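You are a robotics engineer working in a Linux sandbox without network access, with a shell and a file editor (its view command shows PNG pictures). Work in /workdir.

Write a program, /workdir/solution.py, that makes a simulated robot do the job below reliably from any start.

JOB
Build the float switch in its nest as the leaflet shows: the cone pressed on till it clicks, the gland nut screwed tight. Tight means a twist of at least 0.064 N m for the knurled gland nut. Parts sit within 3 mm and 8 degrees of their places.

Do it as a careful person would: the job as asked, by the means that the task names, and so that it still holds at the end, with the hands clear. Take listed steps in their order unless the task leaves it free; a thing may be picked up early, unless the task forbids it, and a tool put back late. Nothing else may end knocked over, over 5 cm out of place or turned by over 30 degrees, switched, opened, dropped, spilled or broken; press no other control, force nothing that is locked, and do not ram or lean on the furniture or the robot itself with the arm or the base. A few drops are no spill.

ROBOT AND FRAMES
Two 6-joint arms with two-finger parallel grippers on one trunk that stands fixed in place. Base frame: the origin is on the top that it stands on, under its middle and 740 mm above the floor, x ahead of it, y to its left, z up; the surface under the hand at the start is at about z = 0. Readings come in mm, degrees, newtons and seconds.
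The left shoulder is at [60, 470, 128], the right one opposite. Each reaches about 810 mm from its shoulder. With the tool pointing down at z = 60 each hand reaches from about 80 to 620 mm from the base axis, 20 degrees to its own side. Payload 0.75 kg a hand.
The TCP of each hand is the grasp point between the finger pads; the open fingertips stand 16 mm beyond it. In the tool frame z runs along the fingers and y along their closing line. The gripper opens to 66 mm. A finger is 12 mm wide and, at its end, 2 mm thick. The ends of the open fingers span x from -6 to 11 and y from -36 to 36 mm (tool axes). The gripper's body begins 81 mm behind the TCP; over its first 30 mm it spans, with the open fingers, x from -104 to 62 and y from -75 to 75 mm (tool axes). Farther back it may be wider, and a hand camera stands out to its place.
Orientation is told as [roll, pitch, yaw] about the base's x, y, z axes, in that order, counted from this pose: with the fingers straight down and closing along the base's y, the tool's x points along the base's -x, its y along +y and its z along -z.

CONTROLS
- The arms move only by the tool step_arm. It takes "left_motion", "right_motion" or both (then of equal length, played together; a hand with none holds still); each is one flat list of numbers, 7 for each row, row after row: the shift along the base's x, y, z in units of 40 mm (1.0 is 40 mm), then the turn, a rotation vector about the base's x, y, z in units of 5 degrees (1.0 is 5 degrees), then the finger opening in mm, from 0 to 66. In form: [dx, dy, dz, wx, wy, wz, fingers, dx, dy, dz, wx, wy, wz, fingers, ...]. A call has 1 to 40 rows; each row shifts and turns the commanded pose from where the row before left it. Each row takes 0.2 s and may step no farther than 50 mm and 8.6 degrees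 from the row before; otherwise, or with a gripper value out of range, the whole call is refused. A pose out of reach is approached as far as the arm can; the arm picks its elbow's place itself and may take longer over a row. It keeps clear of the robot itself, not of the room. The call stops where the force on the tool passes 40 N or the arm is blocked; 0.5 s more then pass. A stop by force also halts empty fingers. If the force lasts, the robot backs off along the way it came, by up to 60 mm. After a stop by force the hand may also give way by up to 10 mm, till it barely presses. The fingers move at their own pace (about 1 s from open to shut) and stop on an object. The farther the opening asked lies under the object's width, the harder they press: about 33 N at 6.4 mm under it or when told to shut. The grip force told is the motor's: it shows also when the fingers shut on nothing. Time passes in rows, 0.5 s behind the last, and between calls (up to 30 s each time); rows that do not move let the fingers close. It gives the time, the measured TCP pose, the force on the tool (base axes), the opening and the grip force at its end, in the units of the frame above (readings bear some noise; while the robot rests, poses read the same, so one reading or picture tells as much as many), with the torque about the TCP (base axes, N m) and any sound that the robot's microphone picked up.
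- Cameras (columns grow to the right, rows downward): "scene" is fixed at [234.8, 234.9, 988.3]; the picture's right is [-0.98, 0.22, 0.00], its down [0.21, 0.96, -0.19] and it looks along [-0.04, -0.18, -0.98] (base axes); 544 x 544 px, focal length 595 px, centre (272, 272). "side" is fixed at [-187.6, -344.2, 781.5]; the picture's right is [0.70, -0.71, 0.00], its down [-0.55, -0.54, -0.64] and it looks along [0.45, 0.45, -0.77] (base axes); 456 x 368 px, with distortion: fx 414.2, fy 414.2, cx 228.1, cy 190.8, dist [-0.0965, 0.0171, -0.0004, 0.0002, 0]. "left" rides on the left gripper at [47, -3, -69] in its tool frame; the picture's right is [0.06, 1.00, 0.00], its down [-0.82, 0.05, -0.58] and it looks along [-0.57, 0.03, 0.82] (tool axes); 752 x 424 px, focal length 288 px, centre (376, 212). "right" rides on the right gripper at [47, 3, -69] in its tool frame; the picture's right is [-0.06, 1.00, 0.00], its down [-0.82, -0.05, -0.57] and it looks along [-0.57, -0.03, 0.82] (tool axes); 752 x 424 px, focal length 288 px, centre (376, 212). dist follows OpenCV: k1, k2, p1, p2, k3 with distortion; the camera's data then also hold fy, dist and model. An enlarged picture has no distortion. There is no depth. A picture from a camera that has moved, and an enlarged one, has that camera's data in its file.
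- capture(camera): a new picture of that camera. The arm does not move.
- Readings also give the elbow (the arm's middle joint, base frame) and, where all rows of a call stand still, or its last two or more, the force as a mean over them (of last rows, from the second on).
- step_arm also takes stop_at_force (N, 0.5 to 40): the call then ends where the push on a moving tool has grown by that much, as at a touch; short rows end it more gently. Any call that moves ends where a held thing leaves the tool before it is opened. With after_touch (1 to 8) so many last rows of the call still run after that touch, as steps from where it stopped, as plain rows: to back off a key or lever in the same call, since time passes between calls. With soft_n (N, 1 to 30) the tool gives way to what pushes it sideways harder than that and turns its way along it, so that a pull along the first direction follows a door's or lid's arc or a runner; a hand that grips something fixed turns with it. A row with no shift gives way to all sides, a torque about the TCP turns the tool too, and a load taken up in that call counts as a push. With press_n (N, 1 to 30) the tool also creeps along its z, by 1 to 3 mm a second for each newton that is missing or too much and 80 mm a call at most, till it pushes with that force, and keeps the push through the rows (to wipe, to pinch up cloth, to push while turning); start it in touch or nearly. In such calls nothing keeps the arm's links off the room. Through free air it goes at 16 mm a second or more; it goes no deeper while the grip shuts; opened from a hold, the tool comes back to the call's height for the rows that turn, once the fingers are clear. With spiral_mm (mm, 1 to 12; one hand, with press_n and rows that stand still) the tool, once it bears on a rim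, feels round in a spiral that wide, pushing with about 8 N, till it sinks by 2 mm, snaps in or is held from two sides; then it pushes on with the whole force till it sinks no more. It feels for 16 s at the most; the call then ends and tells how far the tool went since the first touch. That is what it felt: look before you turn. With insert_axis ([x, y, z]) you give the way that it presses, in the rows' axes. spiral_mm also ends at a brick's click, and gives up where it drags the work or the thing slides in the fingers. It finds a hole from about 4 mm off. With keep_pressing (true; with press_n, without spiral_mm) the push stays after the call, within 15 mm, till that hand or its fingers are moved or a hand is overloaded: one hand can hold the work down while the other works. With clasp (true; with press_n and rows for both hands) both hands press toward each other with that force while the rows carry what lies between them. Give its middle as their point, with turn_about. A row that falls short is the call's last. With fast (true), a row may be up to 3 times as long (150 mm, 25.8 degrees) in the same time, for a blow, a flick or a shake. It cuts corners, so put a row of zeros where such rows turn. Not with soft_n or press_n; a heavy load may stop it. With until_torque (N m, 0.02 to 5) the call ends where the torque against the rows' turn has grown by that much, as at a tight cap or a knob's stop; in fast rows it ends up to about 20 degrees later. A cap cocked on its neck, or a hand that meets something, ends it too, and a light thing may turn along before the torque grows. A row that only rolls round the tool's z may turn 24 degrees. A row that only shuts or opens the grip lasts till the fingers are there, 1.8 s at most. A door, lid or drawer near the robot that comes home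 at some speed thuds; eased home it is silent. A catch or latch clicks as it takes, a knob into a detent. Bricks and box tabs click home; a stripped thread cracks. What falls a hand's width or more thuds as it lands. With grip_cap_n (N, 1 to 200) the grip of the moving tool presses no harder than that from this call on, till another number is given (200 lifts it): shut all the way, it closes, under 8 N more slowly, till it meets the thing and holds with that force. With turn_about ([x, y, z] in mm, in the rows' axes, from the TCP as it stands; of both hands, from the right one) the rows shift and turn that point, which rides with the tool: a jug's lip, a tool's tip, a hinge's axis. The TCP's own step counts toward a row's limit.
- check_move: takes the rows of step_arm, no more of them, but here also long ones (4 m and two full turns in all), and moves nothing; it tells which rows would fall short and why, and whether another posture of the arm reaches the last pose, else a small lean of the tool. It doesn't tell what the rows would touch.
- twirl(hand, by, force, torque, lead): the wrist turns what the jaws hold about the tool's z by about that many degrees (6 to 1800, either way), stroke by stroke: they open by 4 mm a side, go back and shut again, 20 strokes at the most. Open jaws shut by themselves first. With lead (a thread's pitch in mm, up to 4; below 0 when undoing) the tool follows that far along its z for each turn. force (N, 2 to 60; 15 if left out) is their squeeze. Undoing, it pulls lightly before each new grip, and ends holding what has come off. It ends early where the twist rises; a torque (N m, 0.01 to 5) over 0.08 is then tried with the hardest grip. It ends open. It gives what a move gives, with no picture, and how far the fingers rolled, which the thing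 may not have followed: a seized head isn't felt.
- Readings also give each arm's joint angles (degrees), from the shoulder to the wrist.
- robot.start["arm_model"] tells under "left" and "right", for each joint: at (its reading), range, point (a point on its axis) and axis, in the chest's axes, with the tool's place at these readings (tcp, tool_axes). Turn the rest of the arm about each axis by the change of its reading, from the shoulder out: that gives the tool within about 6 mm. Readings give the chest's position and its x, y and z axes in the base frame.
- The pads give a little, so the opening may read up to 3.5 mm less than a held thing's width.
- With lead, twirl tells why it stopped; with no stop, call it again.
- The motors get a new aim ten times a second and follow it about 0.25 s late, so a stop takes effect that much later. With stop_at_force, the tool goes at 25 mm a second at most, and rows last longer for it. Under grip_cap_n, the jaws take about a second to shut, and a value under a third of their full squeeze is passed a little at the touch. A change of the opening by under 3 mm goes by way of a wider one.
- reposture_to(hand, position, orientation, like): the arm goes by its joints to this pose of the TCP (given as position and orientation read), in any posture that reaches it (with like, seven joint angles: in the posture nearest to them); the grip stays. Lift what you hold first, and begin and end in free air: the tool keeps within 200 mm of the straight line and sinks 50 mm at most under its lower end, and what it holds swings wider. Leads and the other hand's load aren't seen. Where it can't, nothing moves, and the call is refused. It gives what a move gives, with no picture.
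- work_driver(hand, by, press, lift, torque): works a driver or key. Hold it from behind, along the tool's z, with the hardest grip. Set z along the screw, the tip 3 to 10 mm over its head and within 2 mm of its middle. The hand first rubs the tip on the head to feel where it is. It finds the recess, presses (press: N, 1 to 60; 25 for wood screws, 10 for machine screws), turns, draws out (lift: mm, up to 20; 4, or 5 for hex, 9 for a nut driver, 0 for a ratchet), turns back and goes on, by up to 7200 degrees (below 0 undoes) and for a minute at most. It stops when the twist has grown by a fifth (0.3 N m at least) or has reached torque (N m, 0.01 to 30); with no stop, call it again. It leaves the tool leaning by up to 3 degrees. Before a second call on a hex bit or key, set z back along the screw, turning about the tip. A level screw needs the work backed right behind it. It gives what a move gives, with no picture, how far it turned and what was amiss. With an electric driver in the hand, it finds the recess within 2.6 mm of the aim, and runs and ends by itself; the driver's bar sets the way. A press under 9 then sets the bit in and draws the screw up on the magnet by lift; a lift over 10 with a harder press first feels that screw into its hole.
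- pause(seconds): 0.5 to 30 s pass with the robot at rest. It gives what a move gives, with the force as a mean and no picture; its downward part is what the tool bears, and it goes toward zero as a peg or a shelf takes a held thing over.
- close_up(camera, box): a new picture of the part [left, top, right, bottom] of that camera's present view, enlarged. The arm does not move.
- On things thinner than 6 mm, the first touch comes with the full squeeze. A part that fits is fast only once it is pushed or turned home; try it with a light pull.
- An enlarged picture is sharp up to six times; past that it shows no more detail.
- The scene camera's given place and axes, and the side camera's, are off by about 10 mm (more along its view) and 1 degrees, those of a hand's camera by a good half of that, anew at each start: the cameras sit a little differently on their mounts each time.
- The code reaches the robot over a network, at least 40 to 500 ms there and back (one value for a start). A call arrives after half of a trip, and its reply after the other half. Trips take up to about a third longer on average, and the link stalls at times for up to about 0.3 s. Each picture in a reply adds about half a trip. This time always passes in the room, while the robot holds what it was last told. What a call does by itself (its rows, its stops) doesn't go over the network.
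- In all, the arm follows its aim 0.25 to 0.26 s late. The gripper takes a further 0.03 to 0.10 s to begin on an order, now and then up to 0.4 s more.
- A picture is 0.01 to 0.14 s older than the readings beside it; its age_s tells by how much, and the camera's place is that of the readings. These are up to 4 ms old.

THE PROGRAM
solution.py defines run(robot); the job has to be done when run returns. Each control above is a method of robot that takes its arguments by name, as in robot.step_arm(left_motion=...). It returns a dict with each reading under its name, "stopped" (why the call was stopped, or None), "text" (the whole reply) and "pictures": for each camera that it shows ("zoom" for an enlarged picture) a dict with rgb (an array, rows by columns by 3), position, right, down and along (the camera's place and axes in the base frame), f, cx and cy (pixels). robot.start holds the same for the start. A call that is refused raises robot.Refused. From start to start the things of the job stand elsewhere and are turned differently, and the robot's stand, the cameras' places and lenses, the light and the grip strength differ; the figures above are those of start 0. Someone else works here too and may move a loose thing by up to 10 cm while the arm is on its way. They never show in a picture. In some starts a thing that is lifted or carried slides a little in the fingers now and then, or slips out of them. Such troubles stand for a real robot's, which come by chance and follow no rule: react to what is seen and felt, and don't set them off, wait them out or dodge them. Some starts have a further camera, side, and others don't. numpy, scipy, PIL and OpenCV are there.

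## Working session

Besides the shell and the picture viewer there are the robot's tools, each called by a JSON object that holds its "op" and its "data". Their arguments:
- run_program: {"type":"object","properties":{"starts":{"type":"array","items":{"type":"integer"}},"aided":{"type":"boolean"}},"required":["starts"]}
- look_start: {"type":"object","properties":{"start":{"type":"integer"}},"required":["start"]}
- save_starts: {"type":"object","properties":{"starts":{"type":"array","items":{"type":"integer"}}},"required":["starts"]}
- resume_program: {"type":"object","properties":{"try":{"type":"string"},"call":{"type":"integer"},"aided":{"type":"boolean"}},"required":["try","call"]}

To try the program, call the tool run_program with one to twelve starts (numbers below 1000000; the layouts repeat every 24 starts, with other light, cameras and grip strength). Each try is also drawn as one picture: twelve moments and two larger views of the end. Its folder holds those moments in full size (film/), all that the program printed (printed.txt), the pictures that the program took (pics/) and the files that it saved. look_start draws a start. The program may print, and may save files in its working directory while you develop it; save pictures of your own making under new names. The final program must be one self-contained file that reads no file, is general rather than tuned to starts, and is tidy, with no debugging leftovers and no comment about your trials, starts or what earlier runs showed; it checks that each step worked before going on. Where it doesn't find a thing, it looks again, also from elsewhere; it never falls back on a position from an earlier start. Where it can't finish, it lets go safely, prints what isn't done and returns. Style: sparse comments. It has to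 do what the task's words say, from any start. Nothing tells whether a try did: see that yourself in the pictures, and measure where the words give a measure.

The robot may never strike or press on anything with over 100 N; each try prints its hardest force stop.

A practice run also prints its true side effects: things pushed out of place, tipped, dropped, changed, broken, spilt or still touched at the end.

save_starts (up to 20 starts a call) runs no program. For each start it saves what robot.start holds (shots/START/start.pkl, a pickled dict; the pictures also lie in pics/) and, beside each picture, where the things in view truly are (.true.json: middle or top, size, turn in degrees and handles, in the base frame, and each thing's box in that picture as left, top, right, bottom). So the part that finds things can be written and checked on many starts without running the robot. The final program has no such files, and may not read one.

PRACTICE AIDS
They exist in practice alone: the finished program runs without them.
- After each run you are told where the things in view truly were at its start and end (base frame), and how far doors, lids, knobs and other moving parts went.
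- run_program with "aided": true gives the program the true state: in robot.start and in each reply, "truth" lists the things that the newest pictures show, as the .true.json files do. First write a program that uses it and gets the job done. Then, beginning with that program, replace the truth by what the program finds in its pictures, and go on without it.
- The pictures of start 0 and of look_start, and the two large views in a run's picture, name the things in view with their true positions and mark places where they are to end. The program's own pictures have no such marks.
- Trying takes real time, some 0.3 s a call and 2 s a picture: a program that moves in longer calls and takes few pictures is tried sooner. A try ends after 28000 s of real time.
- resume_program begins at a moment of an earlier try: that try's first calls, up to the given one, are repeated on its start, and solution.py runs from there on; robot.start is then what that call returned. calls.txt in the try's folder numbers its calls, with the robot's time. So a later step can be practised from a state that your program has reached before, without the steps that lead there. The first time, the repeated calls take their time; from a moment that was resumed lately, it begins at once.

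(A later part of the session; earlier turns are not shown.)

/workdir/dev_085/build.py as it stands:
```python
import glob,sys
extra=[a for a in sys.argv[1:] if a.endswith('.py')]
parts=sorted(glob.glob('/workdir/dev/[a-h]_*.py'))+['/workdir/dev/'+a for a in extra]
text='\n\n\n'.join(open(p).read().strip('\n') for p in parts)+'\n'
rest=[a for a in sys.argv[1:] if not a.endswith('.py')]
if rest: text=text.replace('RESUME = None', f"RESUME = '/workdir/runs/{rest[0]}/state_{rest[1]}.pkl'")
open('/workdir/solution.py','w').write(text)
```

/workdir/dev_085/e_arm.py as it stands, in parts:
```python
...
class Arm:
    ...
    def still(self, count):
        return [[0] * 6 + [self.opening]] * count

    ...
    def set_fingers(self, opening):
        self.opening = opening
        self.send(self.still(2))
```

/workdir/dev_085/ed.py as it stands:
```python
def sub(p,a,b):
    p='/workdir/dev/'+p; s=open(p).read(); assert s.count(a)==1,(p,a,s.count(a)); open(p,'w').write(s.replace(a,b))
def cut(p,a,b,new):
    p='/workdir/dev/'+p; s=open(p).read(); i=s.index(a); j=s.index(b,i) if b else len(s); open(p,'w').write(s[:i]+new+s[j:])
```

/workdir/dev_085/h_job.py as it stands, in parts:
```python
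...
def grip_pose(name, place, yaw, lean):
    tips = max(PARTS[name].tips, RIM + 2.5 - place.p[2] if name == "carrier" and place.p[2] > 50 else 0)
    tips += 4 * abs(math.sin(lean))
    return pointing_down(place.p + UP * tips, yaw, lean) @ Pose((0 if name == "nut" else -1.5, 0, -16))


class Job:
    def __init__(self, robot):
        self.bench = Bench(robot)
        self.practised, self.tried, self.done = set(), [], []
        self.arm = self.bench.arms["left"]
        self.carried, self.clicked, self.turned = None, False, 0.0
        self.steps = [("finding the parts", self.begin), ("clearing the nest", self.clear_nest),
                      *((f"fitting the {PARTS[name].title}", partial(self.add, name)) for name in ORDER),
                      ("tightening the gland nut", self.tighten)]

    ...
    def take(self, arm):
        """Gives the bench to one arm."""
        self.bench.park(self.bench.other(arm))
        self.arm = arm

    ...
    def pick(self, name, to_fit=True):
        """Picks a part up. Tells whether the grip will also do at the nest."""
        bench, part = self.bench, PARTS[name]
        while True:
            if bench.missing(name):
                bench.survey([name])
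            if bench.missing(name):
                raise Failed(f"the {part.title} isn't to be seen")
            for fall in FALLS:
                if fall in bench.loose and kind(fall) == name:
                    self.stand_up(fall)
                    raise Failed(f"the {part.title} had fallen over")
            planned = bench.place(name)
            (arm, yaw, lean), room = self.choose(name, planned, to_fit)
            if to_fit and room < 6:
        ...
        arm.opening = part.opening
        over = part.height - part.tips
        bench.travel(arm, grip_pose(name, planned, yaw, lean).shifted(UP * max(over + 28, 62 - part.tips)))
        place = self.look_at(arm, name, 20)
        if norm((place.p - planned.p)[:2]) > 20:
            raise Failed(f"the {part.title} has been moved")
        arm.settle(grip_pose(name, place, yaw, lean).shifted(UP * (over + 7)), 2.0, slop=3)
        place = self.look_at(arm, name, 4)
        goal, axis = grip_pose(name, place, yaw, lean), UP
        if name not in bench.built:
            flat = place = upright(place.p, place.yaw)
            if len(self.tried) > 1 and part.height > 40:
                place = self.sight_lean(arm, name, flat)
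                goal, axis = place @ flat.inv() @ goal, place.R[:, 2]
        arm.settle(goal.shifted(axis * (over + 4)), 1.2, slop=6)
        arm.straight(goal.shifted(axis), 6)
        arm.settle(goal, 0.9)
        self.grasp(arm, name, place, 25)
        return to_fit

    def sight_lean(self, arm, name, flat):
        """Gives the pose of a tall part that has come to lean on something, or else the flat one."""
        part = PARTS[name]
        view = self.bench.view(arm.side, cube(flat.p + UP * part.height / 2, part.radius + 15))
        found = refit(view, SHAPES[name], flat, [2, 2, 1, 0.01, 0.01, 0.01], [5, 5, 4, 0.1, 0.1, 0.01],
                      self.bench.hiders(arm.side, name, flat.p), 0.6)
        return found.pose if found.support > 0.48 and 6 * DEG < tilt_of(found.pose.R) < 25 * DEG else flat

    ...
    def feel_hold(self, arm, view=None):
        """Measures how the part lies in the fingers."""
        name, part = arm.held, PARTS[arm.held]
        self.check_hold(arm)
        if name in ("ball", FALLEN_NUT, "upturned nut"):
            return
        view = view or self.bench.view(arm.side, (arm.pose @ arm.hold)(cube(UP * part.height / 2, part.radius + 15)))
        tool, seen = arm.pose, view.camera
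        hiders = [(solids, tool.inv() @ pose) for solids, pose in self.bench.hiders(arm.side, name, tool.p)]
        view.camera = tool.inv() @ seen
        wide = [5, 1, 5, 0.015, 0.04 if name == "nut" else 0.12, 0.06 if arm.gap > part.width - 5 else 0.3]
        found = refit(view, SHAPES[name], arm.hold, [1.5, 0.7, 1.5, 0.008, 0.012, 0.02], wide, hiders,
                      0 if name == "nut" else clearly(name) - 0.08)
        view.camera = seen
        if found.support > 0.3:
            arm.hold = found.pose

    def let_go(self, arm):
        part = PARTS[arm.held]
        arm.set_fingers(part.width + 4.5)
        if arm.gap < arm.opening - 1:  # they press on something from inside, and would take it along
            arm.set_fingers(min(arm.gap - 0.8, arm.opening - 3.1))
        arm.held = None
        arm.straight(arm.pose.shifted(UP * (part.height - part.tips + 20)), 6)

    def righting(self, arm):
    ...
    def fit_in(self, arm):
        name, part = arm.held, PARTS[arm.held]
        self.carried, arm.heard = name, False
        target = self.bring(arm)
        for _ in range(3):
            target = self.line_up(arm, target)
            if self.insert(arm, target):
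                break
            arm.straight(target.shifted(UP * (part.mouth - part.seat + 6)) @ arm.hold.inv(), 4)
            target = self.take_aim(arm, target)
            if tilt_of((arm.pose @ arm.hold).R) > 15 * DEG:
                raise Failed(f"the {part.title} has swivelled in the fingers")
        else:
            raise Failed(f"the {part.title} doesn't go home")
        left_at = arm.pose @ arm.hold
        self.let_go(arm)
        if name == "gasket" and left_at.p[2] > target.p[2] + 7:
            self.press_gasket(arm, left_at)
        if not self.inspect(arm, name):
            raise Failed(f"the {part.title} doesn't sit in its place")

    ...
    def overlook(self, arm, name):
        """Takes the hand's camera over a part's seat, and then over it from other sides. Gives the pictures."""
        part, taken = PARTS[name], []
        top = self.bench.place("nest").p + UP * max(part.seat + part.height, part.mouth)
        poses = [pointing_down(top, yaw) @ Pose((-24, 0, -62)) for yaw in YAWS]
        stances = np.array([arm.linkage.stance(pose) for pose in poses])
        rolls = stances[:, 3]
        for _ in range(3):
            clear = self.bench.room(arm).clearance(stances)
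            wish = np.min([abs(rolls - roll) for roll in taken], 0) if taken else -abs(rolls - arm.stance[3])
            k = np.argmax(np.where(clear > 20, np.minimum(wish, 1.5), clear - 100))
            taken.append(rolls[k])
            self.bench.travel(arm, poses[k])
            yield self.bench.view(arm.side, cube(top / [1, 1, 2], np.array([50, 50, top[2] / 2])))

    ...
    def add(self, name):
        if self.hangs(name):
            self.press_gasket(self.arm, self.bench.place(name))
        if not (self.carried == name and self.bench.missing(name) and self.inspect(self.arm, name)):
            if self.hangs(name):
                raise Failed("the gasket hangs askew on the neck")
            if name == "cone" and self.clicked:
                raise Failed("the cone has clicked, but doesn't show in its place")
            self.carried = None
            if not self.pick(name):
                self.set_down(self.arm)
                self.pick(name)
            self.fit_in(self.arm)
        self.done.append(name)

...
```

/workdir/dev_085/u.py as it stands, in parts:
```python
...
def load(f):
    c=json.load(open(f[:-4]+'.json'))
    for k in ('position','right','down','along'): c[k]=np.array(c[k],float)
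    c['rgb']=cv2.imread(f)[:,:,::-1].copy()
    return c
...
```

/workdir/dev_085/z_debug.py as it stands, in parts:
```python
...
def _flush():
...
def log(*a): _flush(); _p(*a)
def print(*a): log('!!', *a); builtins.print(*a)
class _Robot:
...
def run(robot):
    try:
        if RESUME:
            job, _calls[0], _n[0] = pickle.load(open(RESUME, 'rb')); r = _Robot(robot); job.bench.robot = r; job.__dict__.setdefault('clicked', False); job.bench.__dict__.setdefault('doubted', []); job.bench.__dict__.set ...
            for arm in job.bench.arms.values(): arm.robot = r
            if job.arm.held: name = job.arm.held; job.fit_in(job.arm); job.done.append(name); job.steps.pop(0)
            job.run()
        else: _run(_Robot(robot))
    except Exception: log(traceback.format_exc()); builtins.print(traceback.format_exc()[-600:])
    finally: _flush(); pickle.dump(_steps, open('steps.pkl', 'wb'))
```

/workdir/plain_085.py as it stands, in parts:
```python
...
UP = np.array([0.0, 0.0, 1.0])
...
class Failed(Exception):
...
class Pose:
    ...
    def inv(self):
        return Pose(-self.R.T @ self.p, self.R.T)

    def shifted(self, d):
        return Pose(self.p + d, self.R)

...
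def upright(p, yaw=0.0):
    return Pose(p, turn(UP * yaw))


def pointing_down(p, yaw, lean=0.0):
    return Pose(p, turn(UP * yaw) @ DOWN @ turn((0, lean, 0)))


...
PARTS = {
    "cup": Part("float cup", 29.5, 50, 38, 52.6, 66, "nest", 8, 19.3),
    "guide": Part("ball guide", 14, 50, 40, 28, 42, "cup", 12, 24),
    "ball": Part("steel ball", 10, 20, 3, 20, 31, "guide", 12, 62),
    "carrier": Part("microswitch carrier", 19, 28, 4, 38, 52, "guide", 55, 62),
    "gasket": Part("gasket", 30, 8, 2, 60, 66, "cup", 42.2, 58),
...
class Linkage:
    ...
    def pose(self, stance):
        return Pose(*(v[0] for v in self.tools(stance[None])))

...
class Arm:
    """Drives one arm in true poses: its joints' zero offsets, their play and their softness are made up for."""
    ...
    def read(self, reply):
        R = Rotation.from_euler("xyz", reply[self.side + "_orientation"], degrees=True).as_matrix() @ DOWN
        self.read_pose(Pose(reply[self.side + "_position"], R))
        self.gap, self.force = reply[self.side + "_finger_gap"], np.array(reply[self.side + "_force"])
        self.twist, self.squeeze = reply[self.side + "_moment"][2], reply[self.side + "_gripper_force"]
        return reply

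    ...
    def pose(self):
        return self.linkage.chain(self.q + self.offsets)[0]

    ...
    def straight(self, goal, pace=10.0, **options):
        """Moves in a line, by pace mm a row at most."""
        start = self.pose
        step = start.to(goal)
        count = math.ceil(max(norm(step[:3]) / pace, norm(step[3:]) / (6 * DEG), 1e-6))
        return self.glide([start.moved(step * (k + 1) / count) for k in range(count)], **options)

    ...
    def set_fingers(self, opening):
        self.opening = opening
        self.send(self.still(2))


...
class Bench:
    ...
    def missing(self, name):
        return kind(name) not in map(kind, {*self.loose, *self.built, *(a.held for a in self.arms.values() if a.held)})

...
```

View /workdir/pics/a.png

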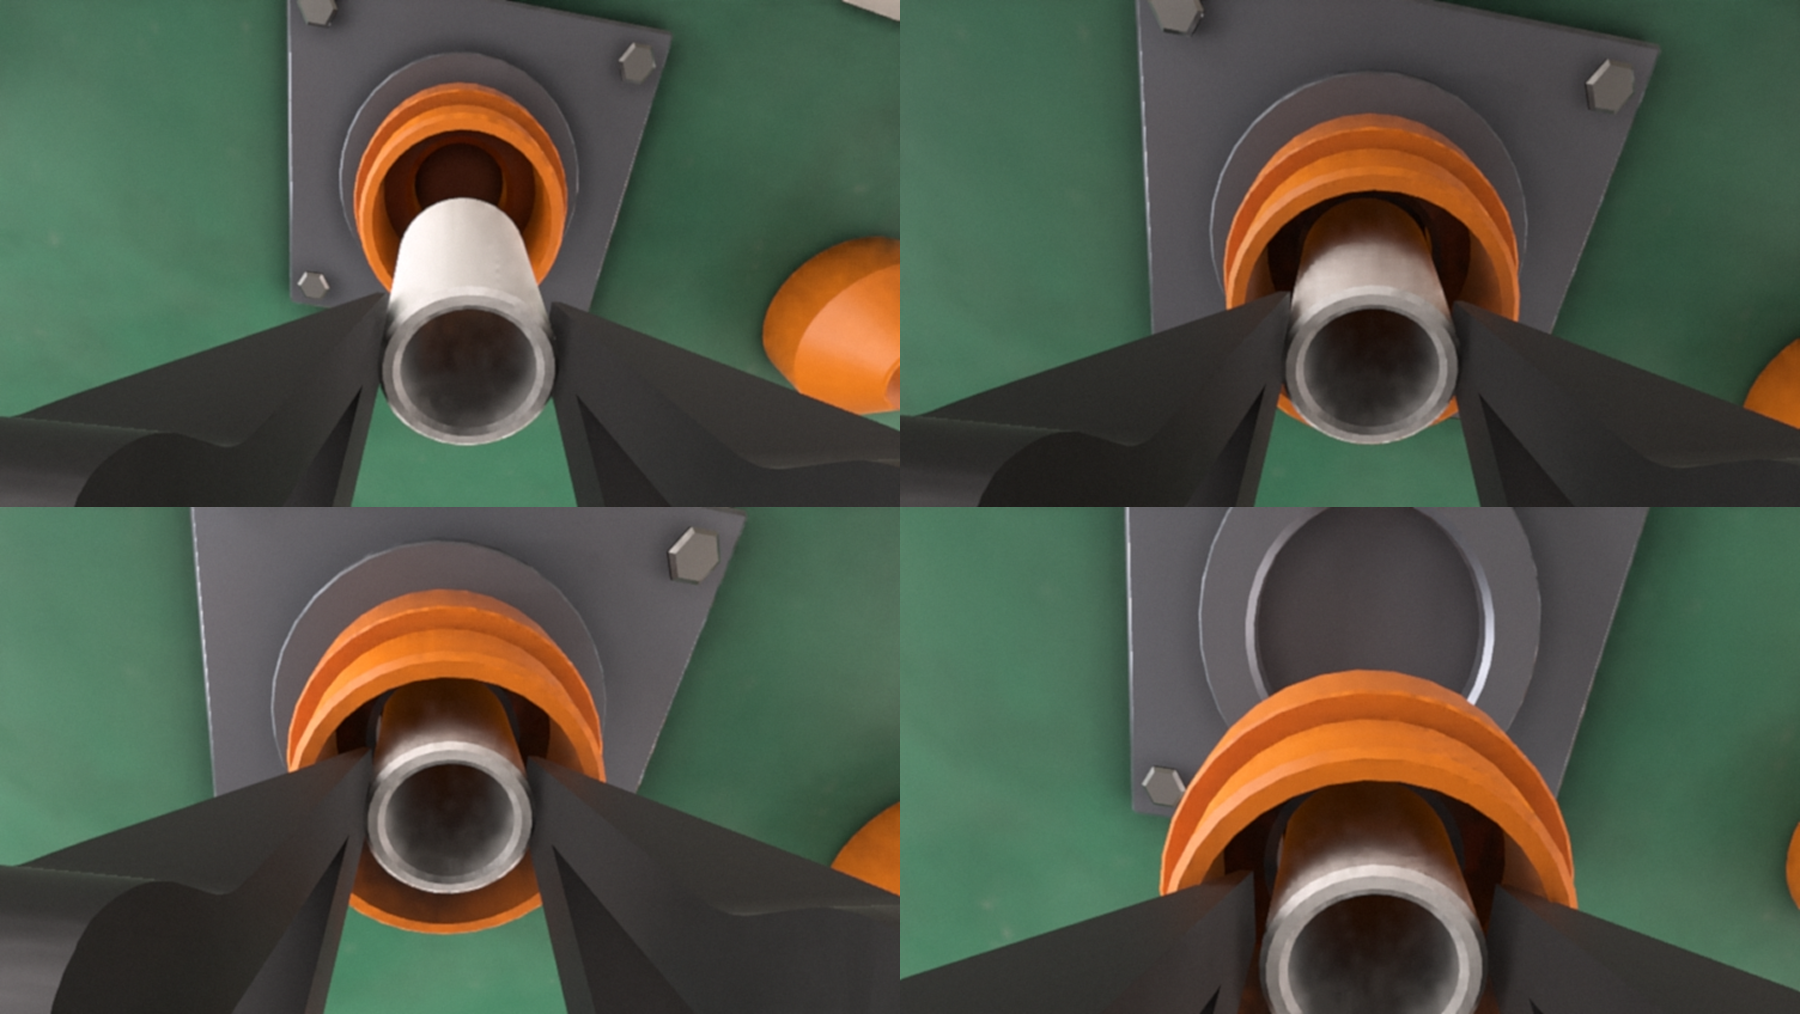

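```bash
cd /workdir; grep -h "set_fingers(32.50)" runs/*/log.txt | awk '{print $5}' | sort | uniq -c; grep -h "set_fingers(29" runs/*/log.txt | head; grep -h "set_fingers(\(42.50\|24.50\|19.90\|28.90\|57.10\|64.50\))" runs/*/log.txt | awk '{print $1,$5}' | sort | uniq -c
```

```text
      1 29.8
      1 29.9
      2 30.1
      1 30.2
      1 30.7
      2 31.1
      2 31.8
      4 31.9
      1 32.0
      3 32.1
      3 32.2
      9 32.3
     15 32.4
     20 32.5
     24 32.6
      4 32.7
     16 32.8
     10 32.9
      2 33.0
set_fingers(29.40) -> None gap 29.2 sq 0.1 F [0.8 1.2 0.1] z 68.7 #94(+1) t170
set_fingers(29.40) -> None gap 29.4 sq 0.0 F [ 1.1 -1.2  2.6] z 66.7 #88(+1) t145
set_fingers(29.40) -> None gap 29.4 sq 0.0 F [-0.8  1.2  0.9] z 67.4 #108(+1) t199
set_fingers(29.40) -> None gap 29.5 sq 0.1 F [-0.8  0.1  0.3] z 69.5 #89(+1) t132
set_fingers(29.00) -> None gap 28.8 sq 0.2 F [-1.5  1.6 -0.9] z 67.6 #84(+1) t133
set_fingers(29.30) -> None gap 28.8 sq 0.0 F [-1.7 -0.6 -0.4] z 66.7 #87(+1) t142
set_fingers(29.30) -> None gap 32.2 sq 0.0 F [0.6 1.4 2.3] z 65.8 #92(+1) t187
set_fingers(29.10) -> None gap 27.3 sq 5.6 F [ 0.5 -0.4  3.2] z 64.4 #197(+1) t374
set_fingers(29.50) -> None gap 29.5 sq 0.0 F [ 2.8 -4.4  3. ] z 16.8 #274(+1) t464
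set_fingers(29.50) -> None gap 29.6 sq 0.0 F [-1.5  9.7  1.5] z 22.9 #426(+1) t684
      3 set_fingers(19.90) 19.4
      3 set_fingers(19.90) 19.5
     24 set_fingers(19.90) 19.6
     23 set_fingers(19.90) 19.7
     41 set_fingers(19.90) 19.8
     16 set_fingers(19.90) 19.9
     10 set_fingers(19.90) 20.0
      1 set_fingers(19.90) 20.1
      1 set_fingers(19.90) 20.2
      4 set_fingers(24.50) 24.0
     26 set_fingers(24.50) 24.1
     39 set_fingers(24.50) 24.2
     18 set_fingers(24.50) 24.3
     18 set_fingers(24.50) 24.4
      2 set_fingers(24.50) 24.5
      1 set_fingers(24.50) 26.5
      2 set_fingers(28.90) 28.3
      3 set_fingers(28.90) 28.4
     24 set_fingers(28.90) 28.5
     31 set_fingers(28.90) 28.6
     19 set_fingers(28.90) 28.7
     16 set_fingers(28.90) 28.8
      6 set_fingers(28.90) 28.9
      3 set_fingers(28.90) 29.0
      3 set_fingers(28.90) 29.2
      2 set_fingers(28.90) 29.3
      4 set_fingers(28.90) 29.4
      1 set_fingers(28.90) 29.5
      1 set_fingers(42.50) 39.8
      1 set_fingers(42.50) 39.9
      3 set_fingers(42.50) 40.3
      2 set_fingers(42.50) 41.2
      4 set_fingers(42.50) 41.4
      8 set_fingers(42.50) 42.0
      2 set_fingers(42.50) 42.1
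      4 set_fingers(42.50) 42.2
      1 set_fingers(42.50) 42.3
      1 set_fingers(42.50) 42.4
     14 set_fingers(42.50) 42.5
     21 set_fingers(42.50) 42.6
     14 set_fingers(42.50) 42.7
     16 set_fingers(42.50) 42.8
     12 set_fingers(42.50) 42.9
      9 set_fingers(42.50) 43.0
      1 set_fingers(42.50) 43.3
      2 set_fingers(57.10) 56.6
      2 set_fingers(57.10) 56.7
      6 set_fingers(57.10) 56.8
      2 set_fingers(57.10) 56.9
     33 set_fingers(57.10) 57.0
     23 set_fingers(57.10) 57.1
     19 set_fingers(57.10) 57.2
     12 set_fingers(57.10) 57.3
      9 set_fingers(57.10) 57.4
      1 set_fingers(57.10) 57.5
      1 set_fingers(64.50) 63.3
      1 set_fingers(64.50) 64.1
      2 set_fingers(64.50) 64.2
      2 set_fingers(64.50) 64.3
     25 set_fingers(64.50) 64.4
     15 set_fingers(64.50) 64.5
     24 set_fingers(64.50) 64.6
     18 set_fingers(64.50) 64.7
     32 set_fingers(64.50) 64.8
      3 set_fingers(64.50) 64.9
      4 set_fingers(64.50) 65.0
```

```bash
cd /workdir; python3 - <<'E'
exec(open('/workdir/dev/ed.py').read())
sub('h_job.py','''    return pointing_down(place.p + UP * tips, yaw, lean) @''','''    return pointing_down(place(UP * tips), yaw, lean) @''')
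sub('h_job.py','''        goal, axis = grip_pose(name, place, yaw, lean), UP
        if name not in bench.built:
            flat = place = upright(place.p, place.yaw)
            if len(self.tried) > 1 and part.height > 40:
                place = self.sight_lean(arm, name, flat)
                goal, axis = place @ flat.inv() @ goal, place.R[:, 2]
''','''        if name not in bench.built:
            place = upright(place.p, place.yaw)
        goal, axis = grip_pose(name, place, yaw, lean), UP
        if name not in bench.built and len(self.tried) > 1 and part.height > 40:
            flat, place = place, self.sight_lean(arm, name, place)
            goal, axis = place @ flat.inv() @ goal, place.R[:, 2]
''')
sub('h_job.py','''        self.carried, self.clicked, self.turned = None, False, 0.0
''','''        self.carried = self.suspect = None  # the part last taken to its seat, and the one to look for there first
        self.clicked, self.turned = False, 0.0
''')
sub('h_job.py','''            if bench.missing(name):
                raise Failed(f"the {part.title} isn't to be seen")''','''            if bench.missing(name):
                self.suspect = self.carried
                raise Failed(f"the {part.title} isn't to be seen")''')
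sub('h_job.py','''        self.carried, arm.heard = name, False
''','''        self.carried, self.suspect, arm.heard = name, name, False
''')
sub('h_job.py','''if not (self.carried == name and self.bench''','''if not (self.suspect == name and self.bench''')
sub('h_job.py','''            self.carried = None
''','''            self.suspect = None
''')
sub('h_job.py','''        rolls = stances[:, 3]
        for _ in range(3):''','''        rolls = stances[:, 3]
        self.take(arm)
        for _ in range(3):''')
sub('h_job.py','''        part = PARTS[arm.held]
        arm.set_fingers(part.width + 4.5)
        if arm.gap < arm.opening - 1:  # they press on something from inside, and would take it along
            arm.set_fingers(min(arm.gap - 0.8, arm.opening - 3.1))
        arm.held = None
        arm.straight(arm.pose.shifted(UP * (part.height - part.tips + 20)), 6)
''','''        name, part = arm.held, PARTS[arm.held]
        arm.set_fingers(part.width + 4.5)
        if arm.gap < arm.opening - 1:  # they press on something from inside, and would take it along
            arm.set_fingers(min(arm.gap - 0.8, arm.opening - 3.1))
        arm.held, clear = None, arm.pose.shifted(UP * (part.height - part.tips + 20))
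        if name == "guide":
            self.leave_cup(arm)
        arm.straight(clear, 6)

    def leave_cup(self, arm):
        """Lifts the fingers just over the cup's rim. If they can't open there, the cup came along and is put back."""
        start, width = arm.pose, PARTS["guide"].width
        arm.straight(start.shifted(UP * 11), 4)
        for _ in range(2):
            arm.set_fingers(width + 11)
        caught = arm.gap < width + 8
        if caught:
            arm.straight(start, 3)
        arm.set_fingers(width + (1.4 if caught else 4.5))
''')
E
sed -i "s/job.bench.__dict__.setdefault('doubted', \[\]);/job.bench.__dict__.setdefault('doubted', []); job.__dict__.setdefault('suspect', job.carried);/" dev/z_debug.py
cat > dev/n18.py <<'E'
# practice only: the release of the guide in the cup, watched
def run(robot):
    r = _Robot(robot); r.start = {**pickle.load(open('/workdir/shots/470/start.pkl', 'rb')), **robot.start}
    arm = Arm(r, 'left'); arm.held, arm.opening, arm.command = 'guide', 0, arm.told
    send = arm.send
    def watched(rows, **o):
        ok = send(rows, **o); t = robot.capture(camera='left').get('truth') or []
        builtins.print(len(rows), 'open', arm.opening, 'gap', arm.gap, 'z', arm.told.p.round(1), arm.force,
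              [(np.round(x['centre'], 1).tolist(), x.get('tilt')) for x in t if x['name'] in ('float cup', 'ball guide')]); return ok
    arm.send = watched
    Job.__new__(Job).let_go(arm)
E
python3 dev/build.py z_debug.py n18.py
```

```text
(no output)
```

{"op": "resume_program", "data": {"try": "085_start491", "call": 107, "aided": true}}

```text
start 491: the program ran to its end; ended at 209 s after 14 calls; force stops 0; side effects: none; picture: runs/087_start491/film.png
truly, at the start (base frame, mm): float cup middle [348.0, 21.0, 25.0], turned 24.0 degrees; ball guide middle [169.0, -9.0, 25.0], turned -45.0 degrees; steel ball middle [88.0, -29.0, 10.0], turned -59.0 degrees; microswitch carrier middle [2.0, -116.0, 13.0], turned 162.0 degrees; float gasket middle [496.0, 106.0, 4.0], turned 88.0 degrees; float cone middle [355.0, 176.0, 30.0], turned 42.0 degrees; knurled gland nut middle [509.0, 265.0, 11.0], turned 173.0 degrees; leaflet middle [191.0, 276.0, 133.0], turned 39.0 degrees; ball rest middle [92.0, -120.0, 6.0], turned 45.0 degrees
truly, at the end (base frame, mm): float cup middle [226.0, 85.0, 33.0], turned 76.0 degrees; ball guide middle [226.0, 85.0, 36.0], turned -34.0 degrees; steel ball middle [88.0, -29.0, 10.0], turned -59.0 degrees; microswitch carrier middle [2.0, -116.0, 13.0], turned 162.0 degrees; float gasket middle [496.0, 106.0, 4.0], turned 88.0 degrees; float cone middle [355.0, 176.0, 30.0], turned 42.0 degrees; knurled gland nut middle [509.0, 265.0, 11.0], turned 173.0 degrees; leaflet middle [191.0, 276.0, 133.0], turned 39.0 degrees; ball rest middle [92.0, -120.0, 6.0], turned 45.0 degrees
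2 open 32.5 gap 31.6 z [232.5  83.   62.7] [ 1.8 -4.9 11.3] [([227.0, 85.0, 33.0], 0), ([227.0, 86.0, 36.0], 0)]
4 open 32.5 gap 32.2 z [230.1  85.9  64.2] [-0.1 -0.2 -6.3] [([225.0, 87.0, 35.0], 5), ([225.0, 87.0, 38.0], 5)]
2 open 39 gap 32.9 z [230.5  85.   66.7] [ 0.1 -1.5 -4.2] [([226.0, 86.0, 38.0], 5), ([226.0, 87.0, 41.0], 5)]
2 open 39 gap 32.9 z [230.5  84.8  67.1] [ 0.9 -1.6 -4.8] [([226.0, 86.0, 38.0], 5), ([226.0, 87.0, 41.0], 5)]
3 open 39 gap 33.0 z [232.7  82.5  63.7] [ 2.3 -6.  15.2] [([227.0, 85.0, 33.0], 1), ([227.0, 85.0, 36.0], 1)]
2 open 29.4 gap 27.8 z [232.3  83.1  61.3] [-0.8 -1.8  5.5] [([227.0, 85.0, 33.0], 0), ([227.0, 86.0, 36.0], 0)]
7 open 29.4 gap 29.8 z [232.   83.6  92.2] [ 0.   0.4 -5.6] [([226.0, 85.0, 33.0], 0), ([226.0, 85.0, 36.0], 0)]
```

{"op": "save_starts", "data": {"starts": [482,491]}}

```text
shots/482: start.pkl, pics/000_scene.true.json, pics/000_right.true.json, pics/000_left.true.json, pics/000_side.true.json
shots/491: start.pkl, pics/000_scene.true.json, pics/000_right.true.json, pics/000_left.true.json, pics/000_side.true.json
```

```bash
cd /workdir; python3 - <<'E'
exec(open('/workdir/dev/ed.py').read())
sub('e_arm.py','''        self.opening = opening
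        self.send(self.still(2))
''','''        self.opening = opening
        self.send(self.still(2))
        if opening and abs(self.gap - opening) > 1:  # they may still be on their way
            self.send(self.still(2))
''')
sub('h_job.py','''        for _ in range(2):
            arm.set_fingers(width + 11)
''','''        arm.set_fingers(width + 11)
''')
E
cat > dev/n19.py <<'E'
# practice only: a fresh job from a saved start, up to the guide
def run(robot):
    try:
        r = _Robot(robot); r.start = pickle.load(open('/workdir/shots/482/start.pkl', 'rb'))
        job = Job(r); job.steps = job.steps[:4]; job.run()
    except Exception: log(traceback.format_exc()); builtins.print(traceback.format_exc()[-600:])
    finally: _flush()
E
python3 dev/build.py z_debug.py n19.py
```

```text
(no output)
```

{"op": "resume_program", "data": {"try": "085_start482", "call": 1}}

```text
start 482: the program ran to its end; ended at 647 s after 324 calls; force stops 0; side effects: none; picture: runs/089_start482/film.png
truly, at the start (base frame, mm): float cup middle [253.0, 269.0, 25.0], turned 128.0 degrees; ball guide middle [229.0, 423.0, 25.0], turned -123.0 degrees; steel ball middle [212.0, 292.0, 10.0], turned -10.0 degrees; microswitch carrier middle [273.0, 378.0, 13.0], turned -13.0 degrees; float gasket middle [130.0, 229.0, 4.0], turned 150.0 degrees; float cone middle [6.0, 195.0, 30.0], turned -67.0 degrees; knurled gland nut middle [103.0, 4.0, 11.0], turned -49.0 degrees; ball rest middle [332.0, 332.0, 6.0], turned -135.0 degrees; leaflet middle [362.0, -52.0, 133.0], turned -149.0 degrees
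truly, at the end (base frame, mm): float cup middle [197.0, 127.0, 33.0], turned 102.0 degrees; ball guide middle [197.0, 127.0, 36.0], turned -173.0 degrees; steel ball middle [212.0, 292.0, 10.0], turned -10.0 degrees; microswitch carrier middle [273.0, 378.0, 13.0], turned -13.0 degrees; float gasket middle [130.0, 229.0, 4.0], turned 150.0 degrees; float cone middle [6.0, 195.0, 30.0], turned -67.0 degrees; knurled gland nut middle [103.0, 4.0, 11.0], turned -49.0 degrees; ball rest middle [332.0, 332.0, 6.0], turned -135.0 degrees
Mishap: the left arm was stopped on its way. Trying again.
The float cup has slipped out of the fingers.
Mishap: the fingers don't close on the float cup. Trying again.
Mishap: the cup isn't where it was. Trying again.
Mishap: the fingers don't close on the float cup. Trying again.
Mishap: the cup isn't where it was. Trying again.
Mishap: the cup isn't where it was. Trying again.
Mishap: the fingers don't close on the float cup. Trying again.
```

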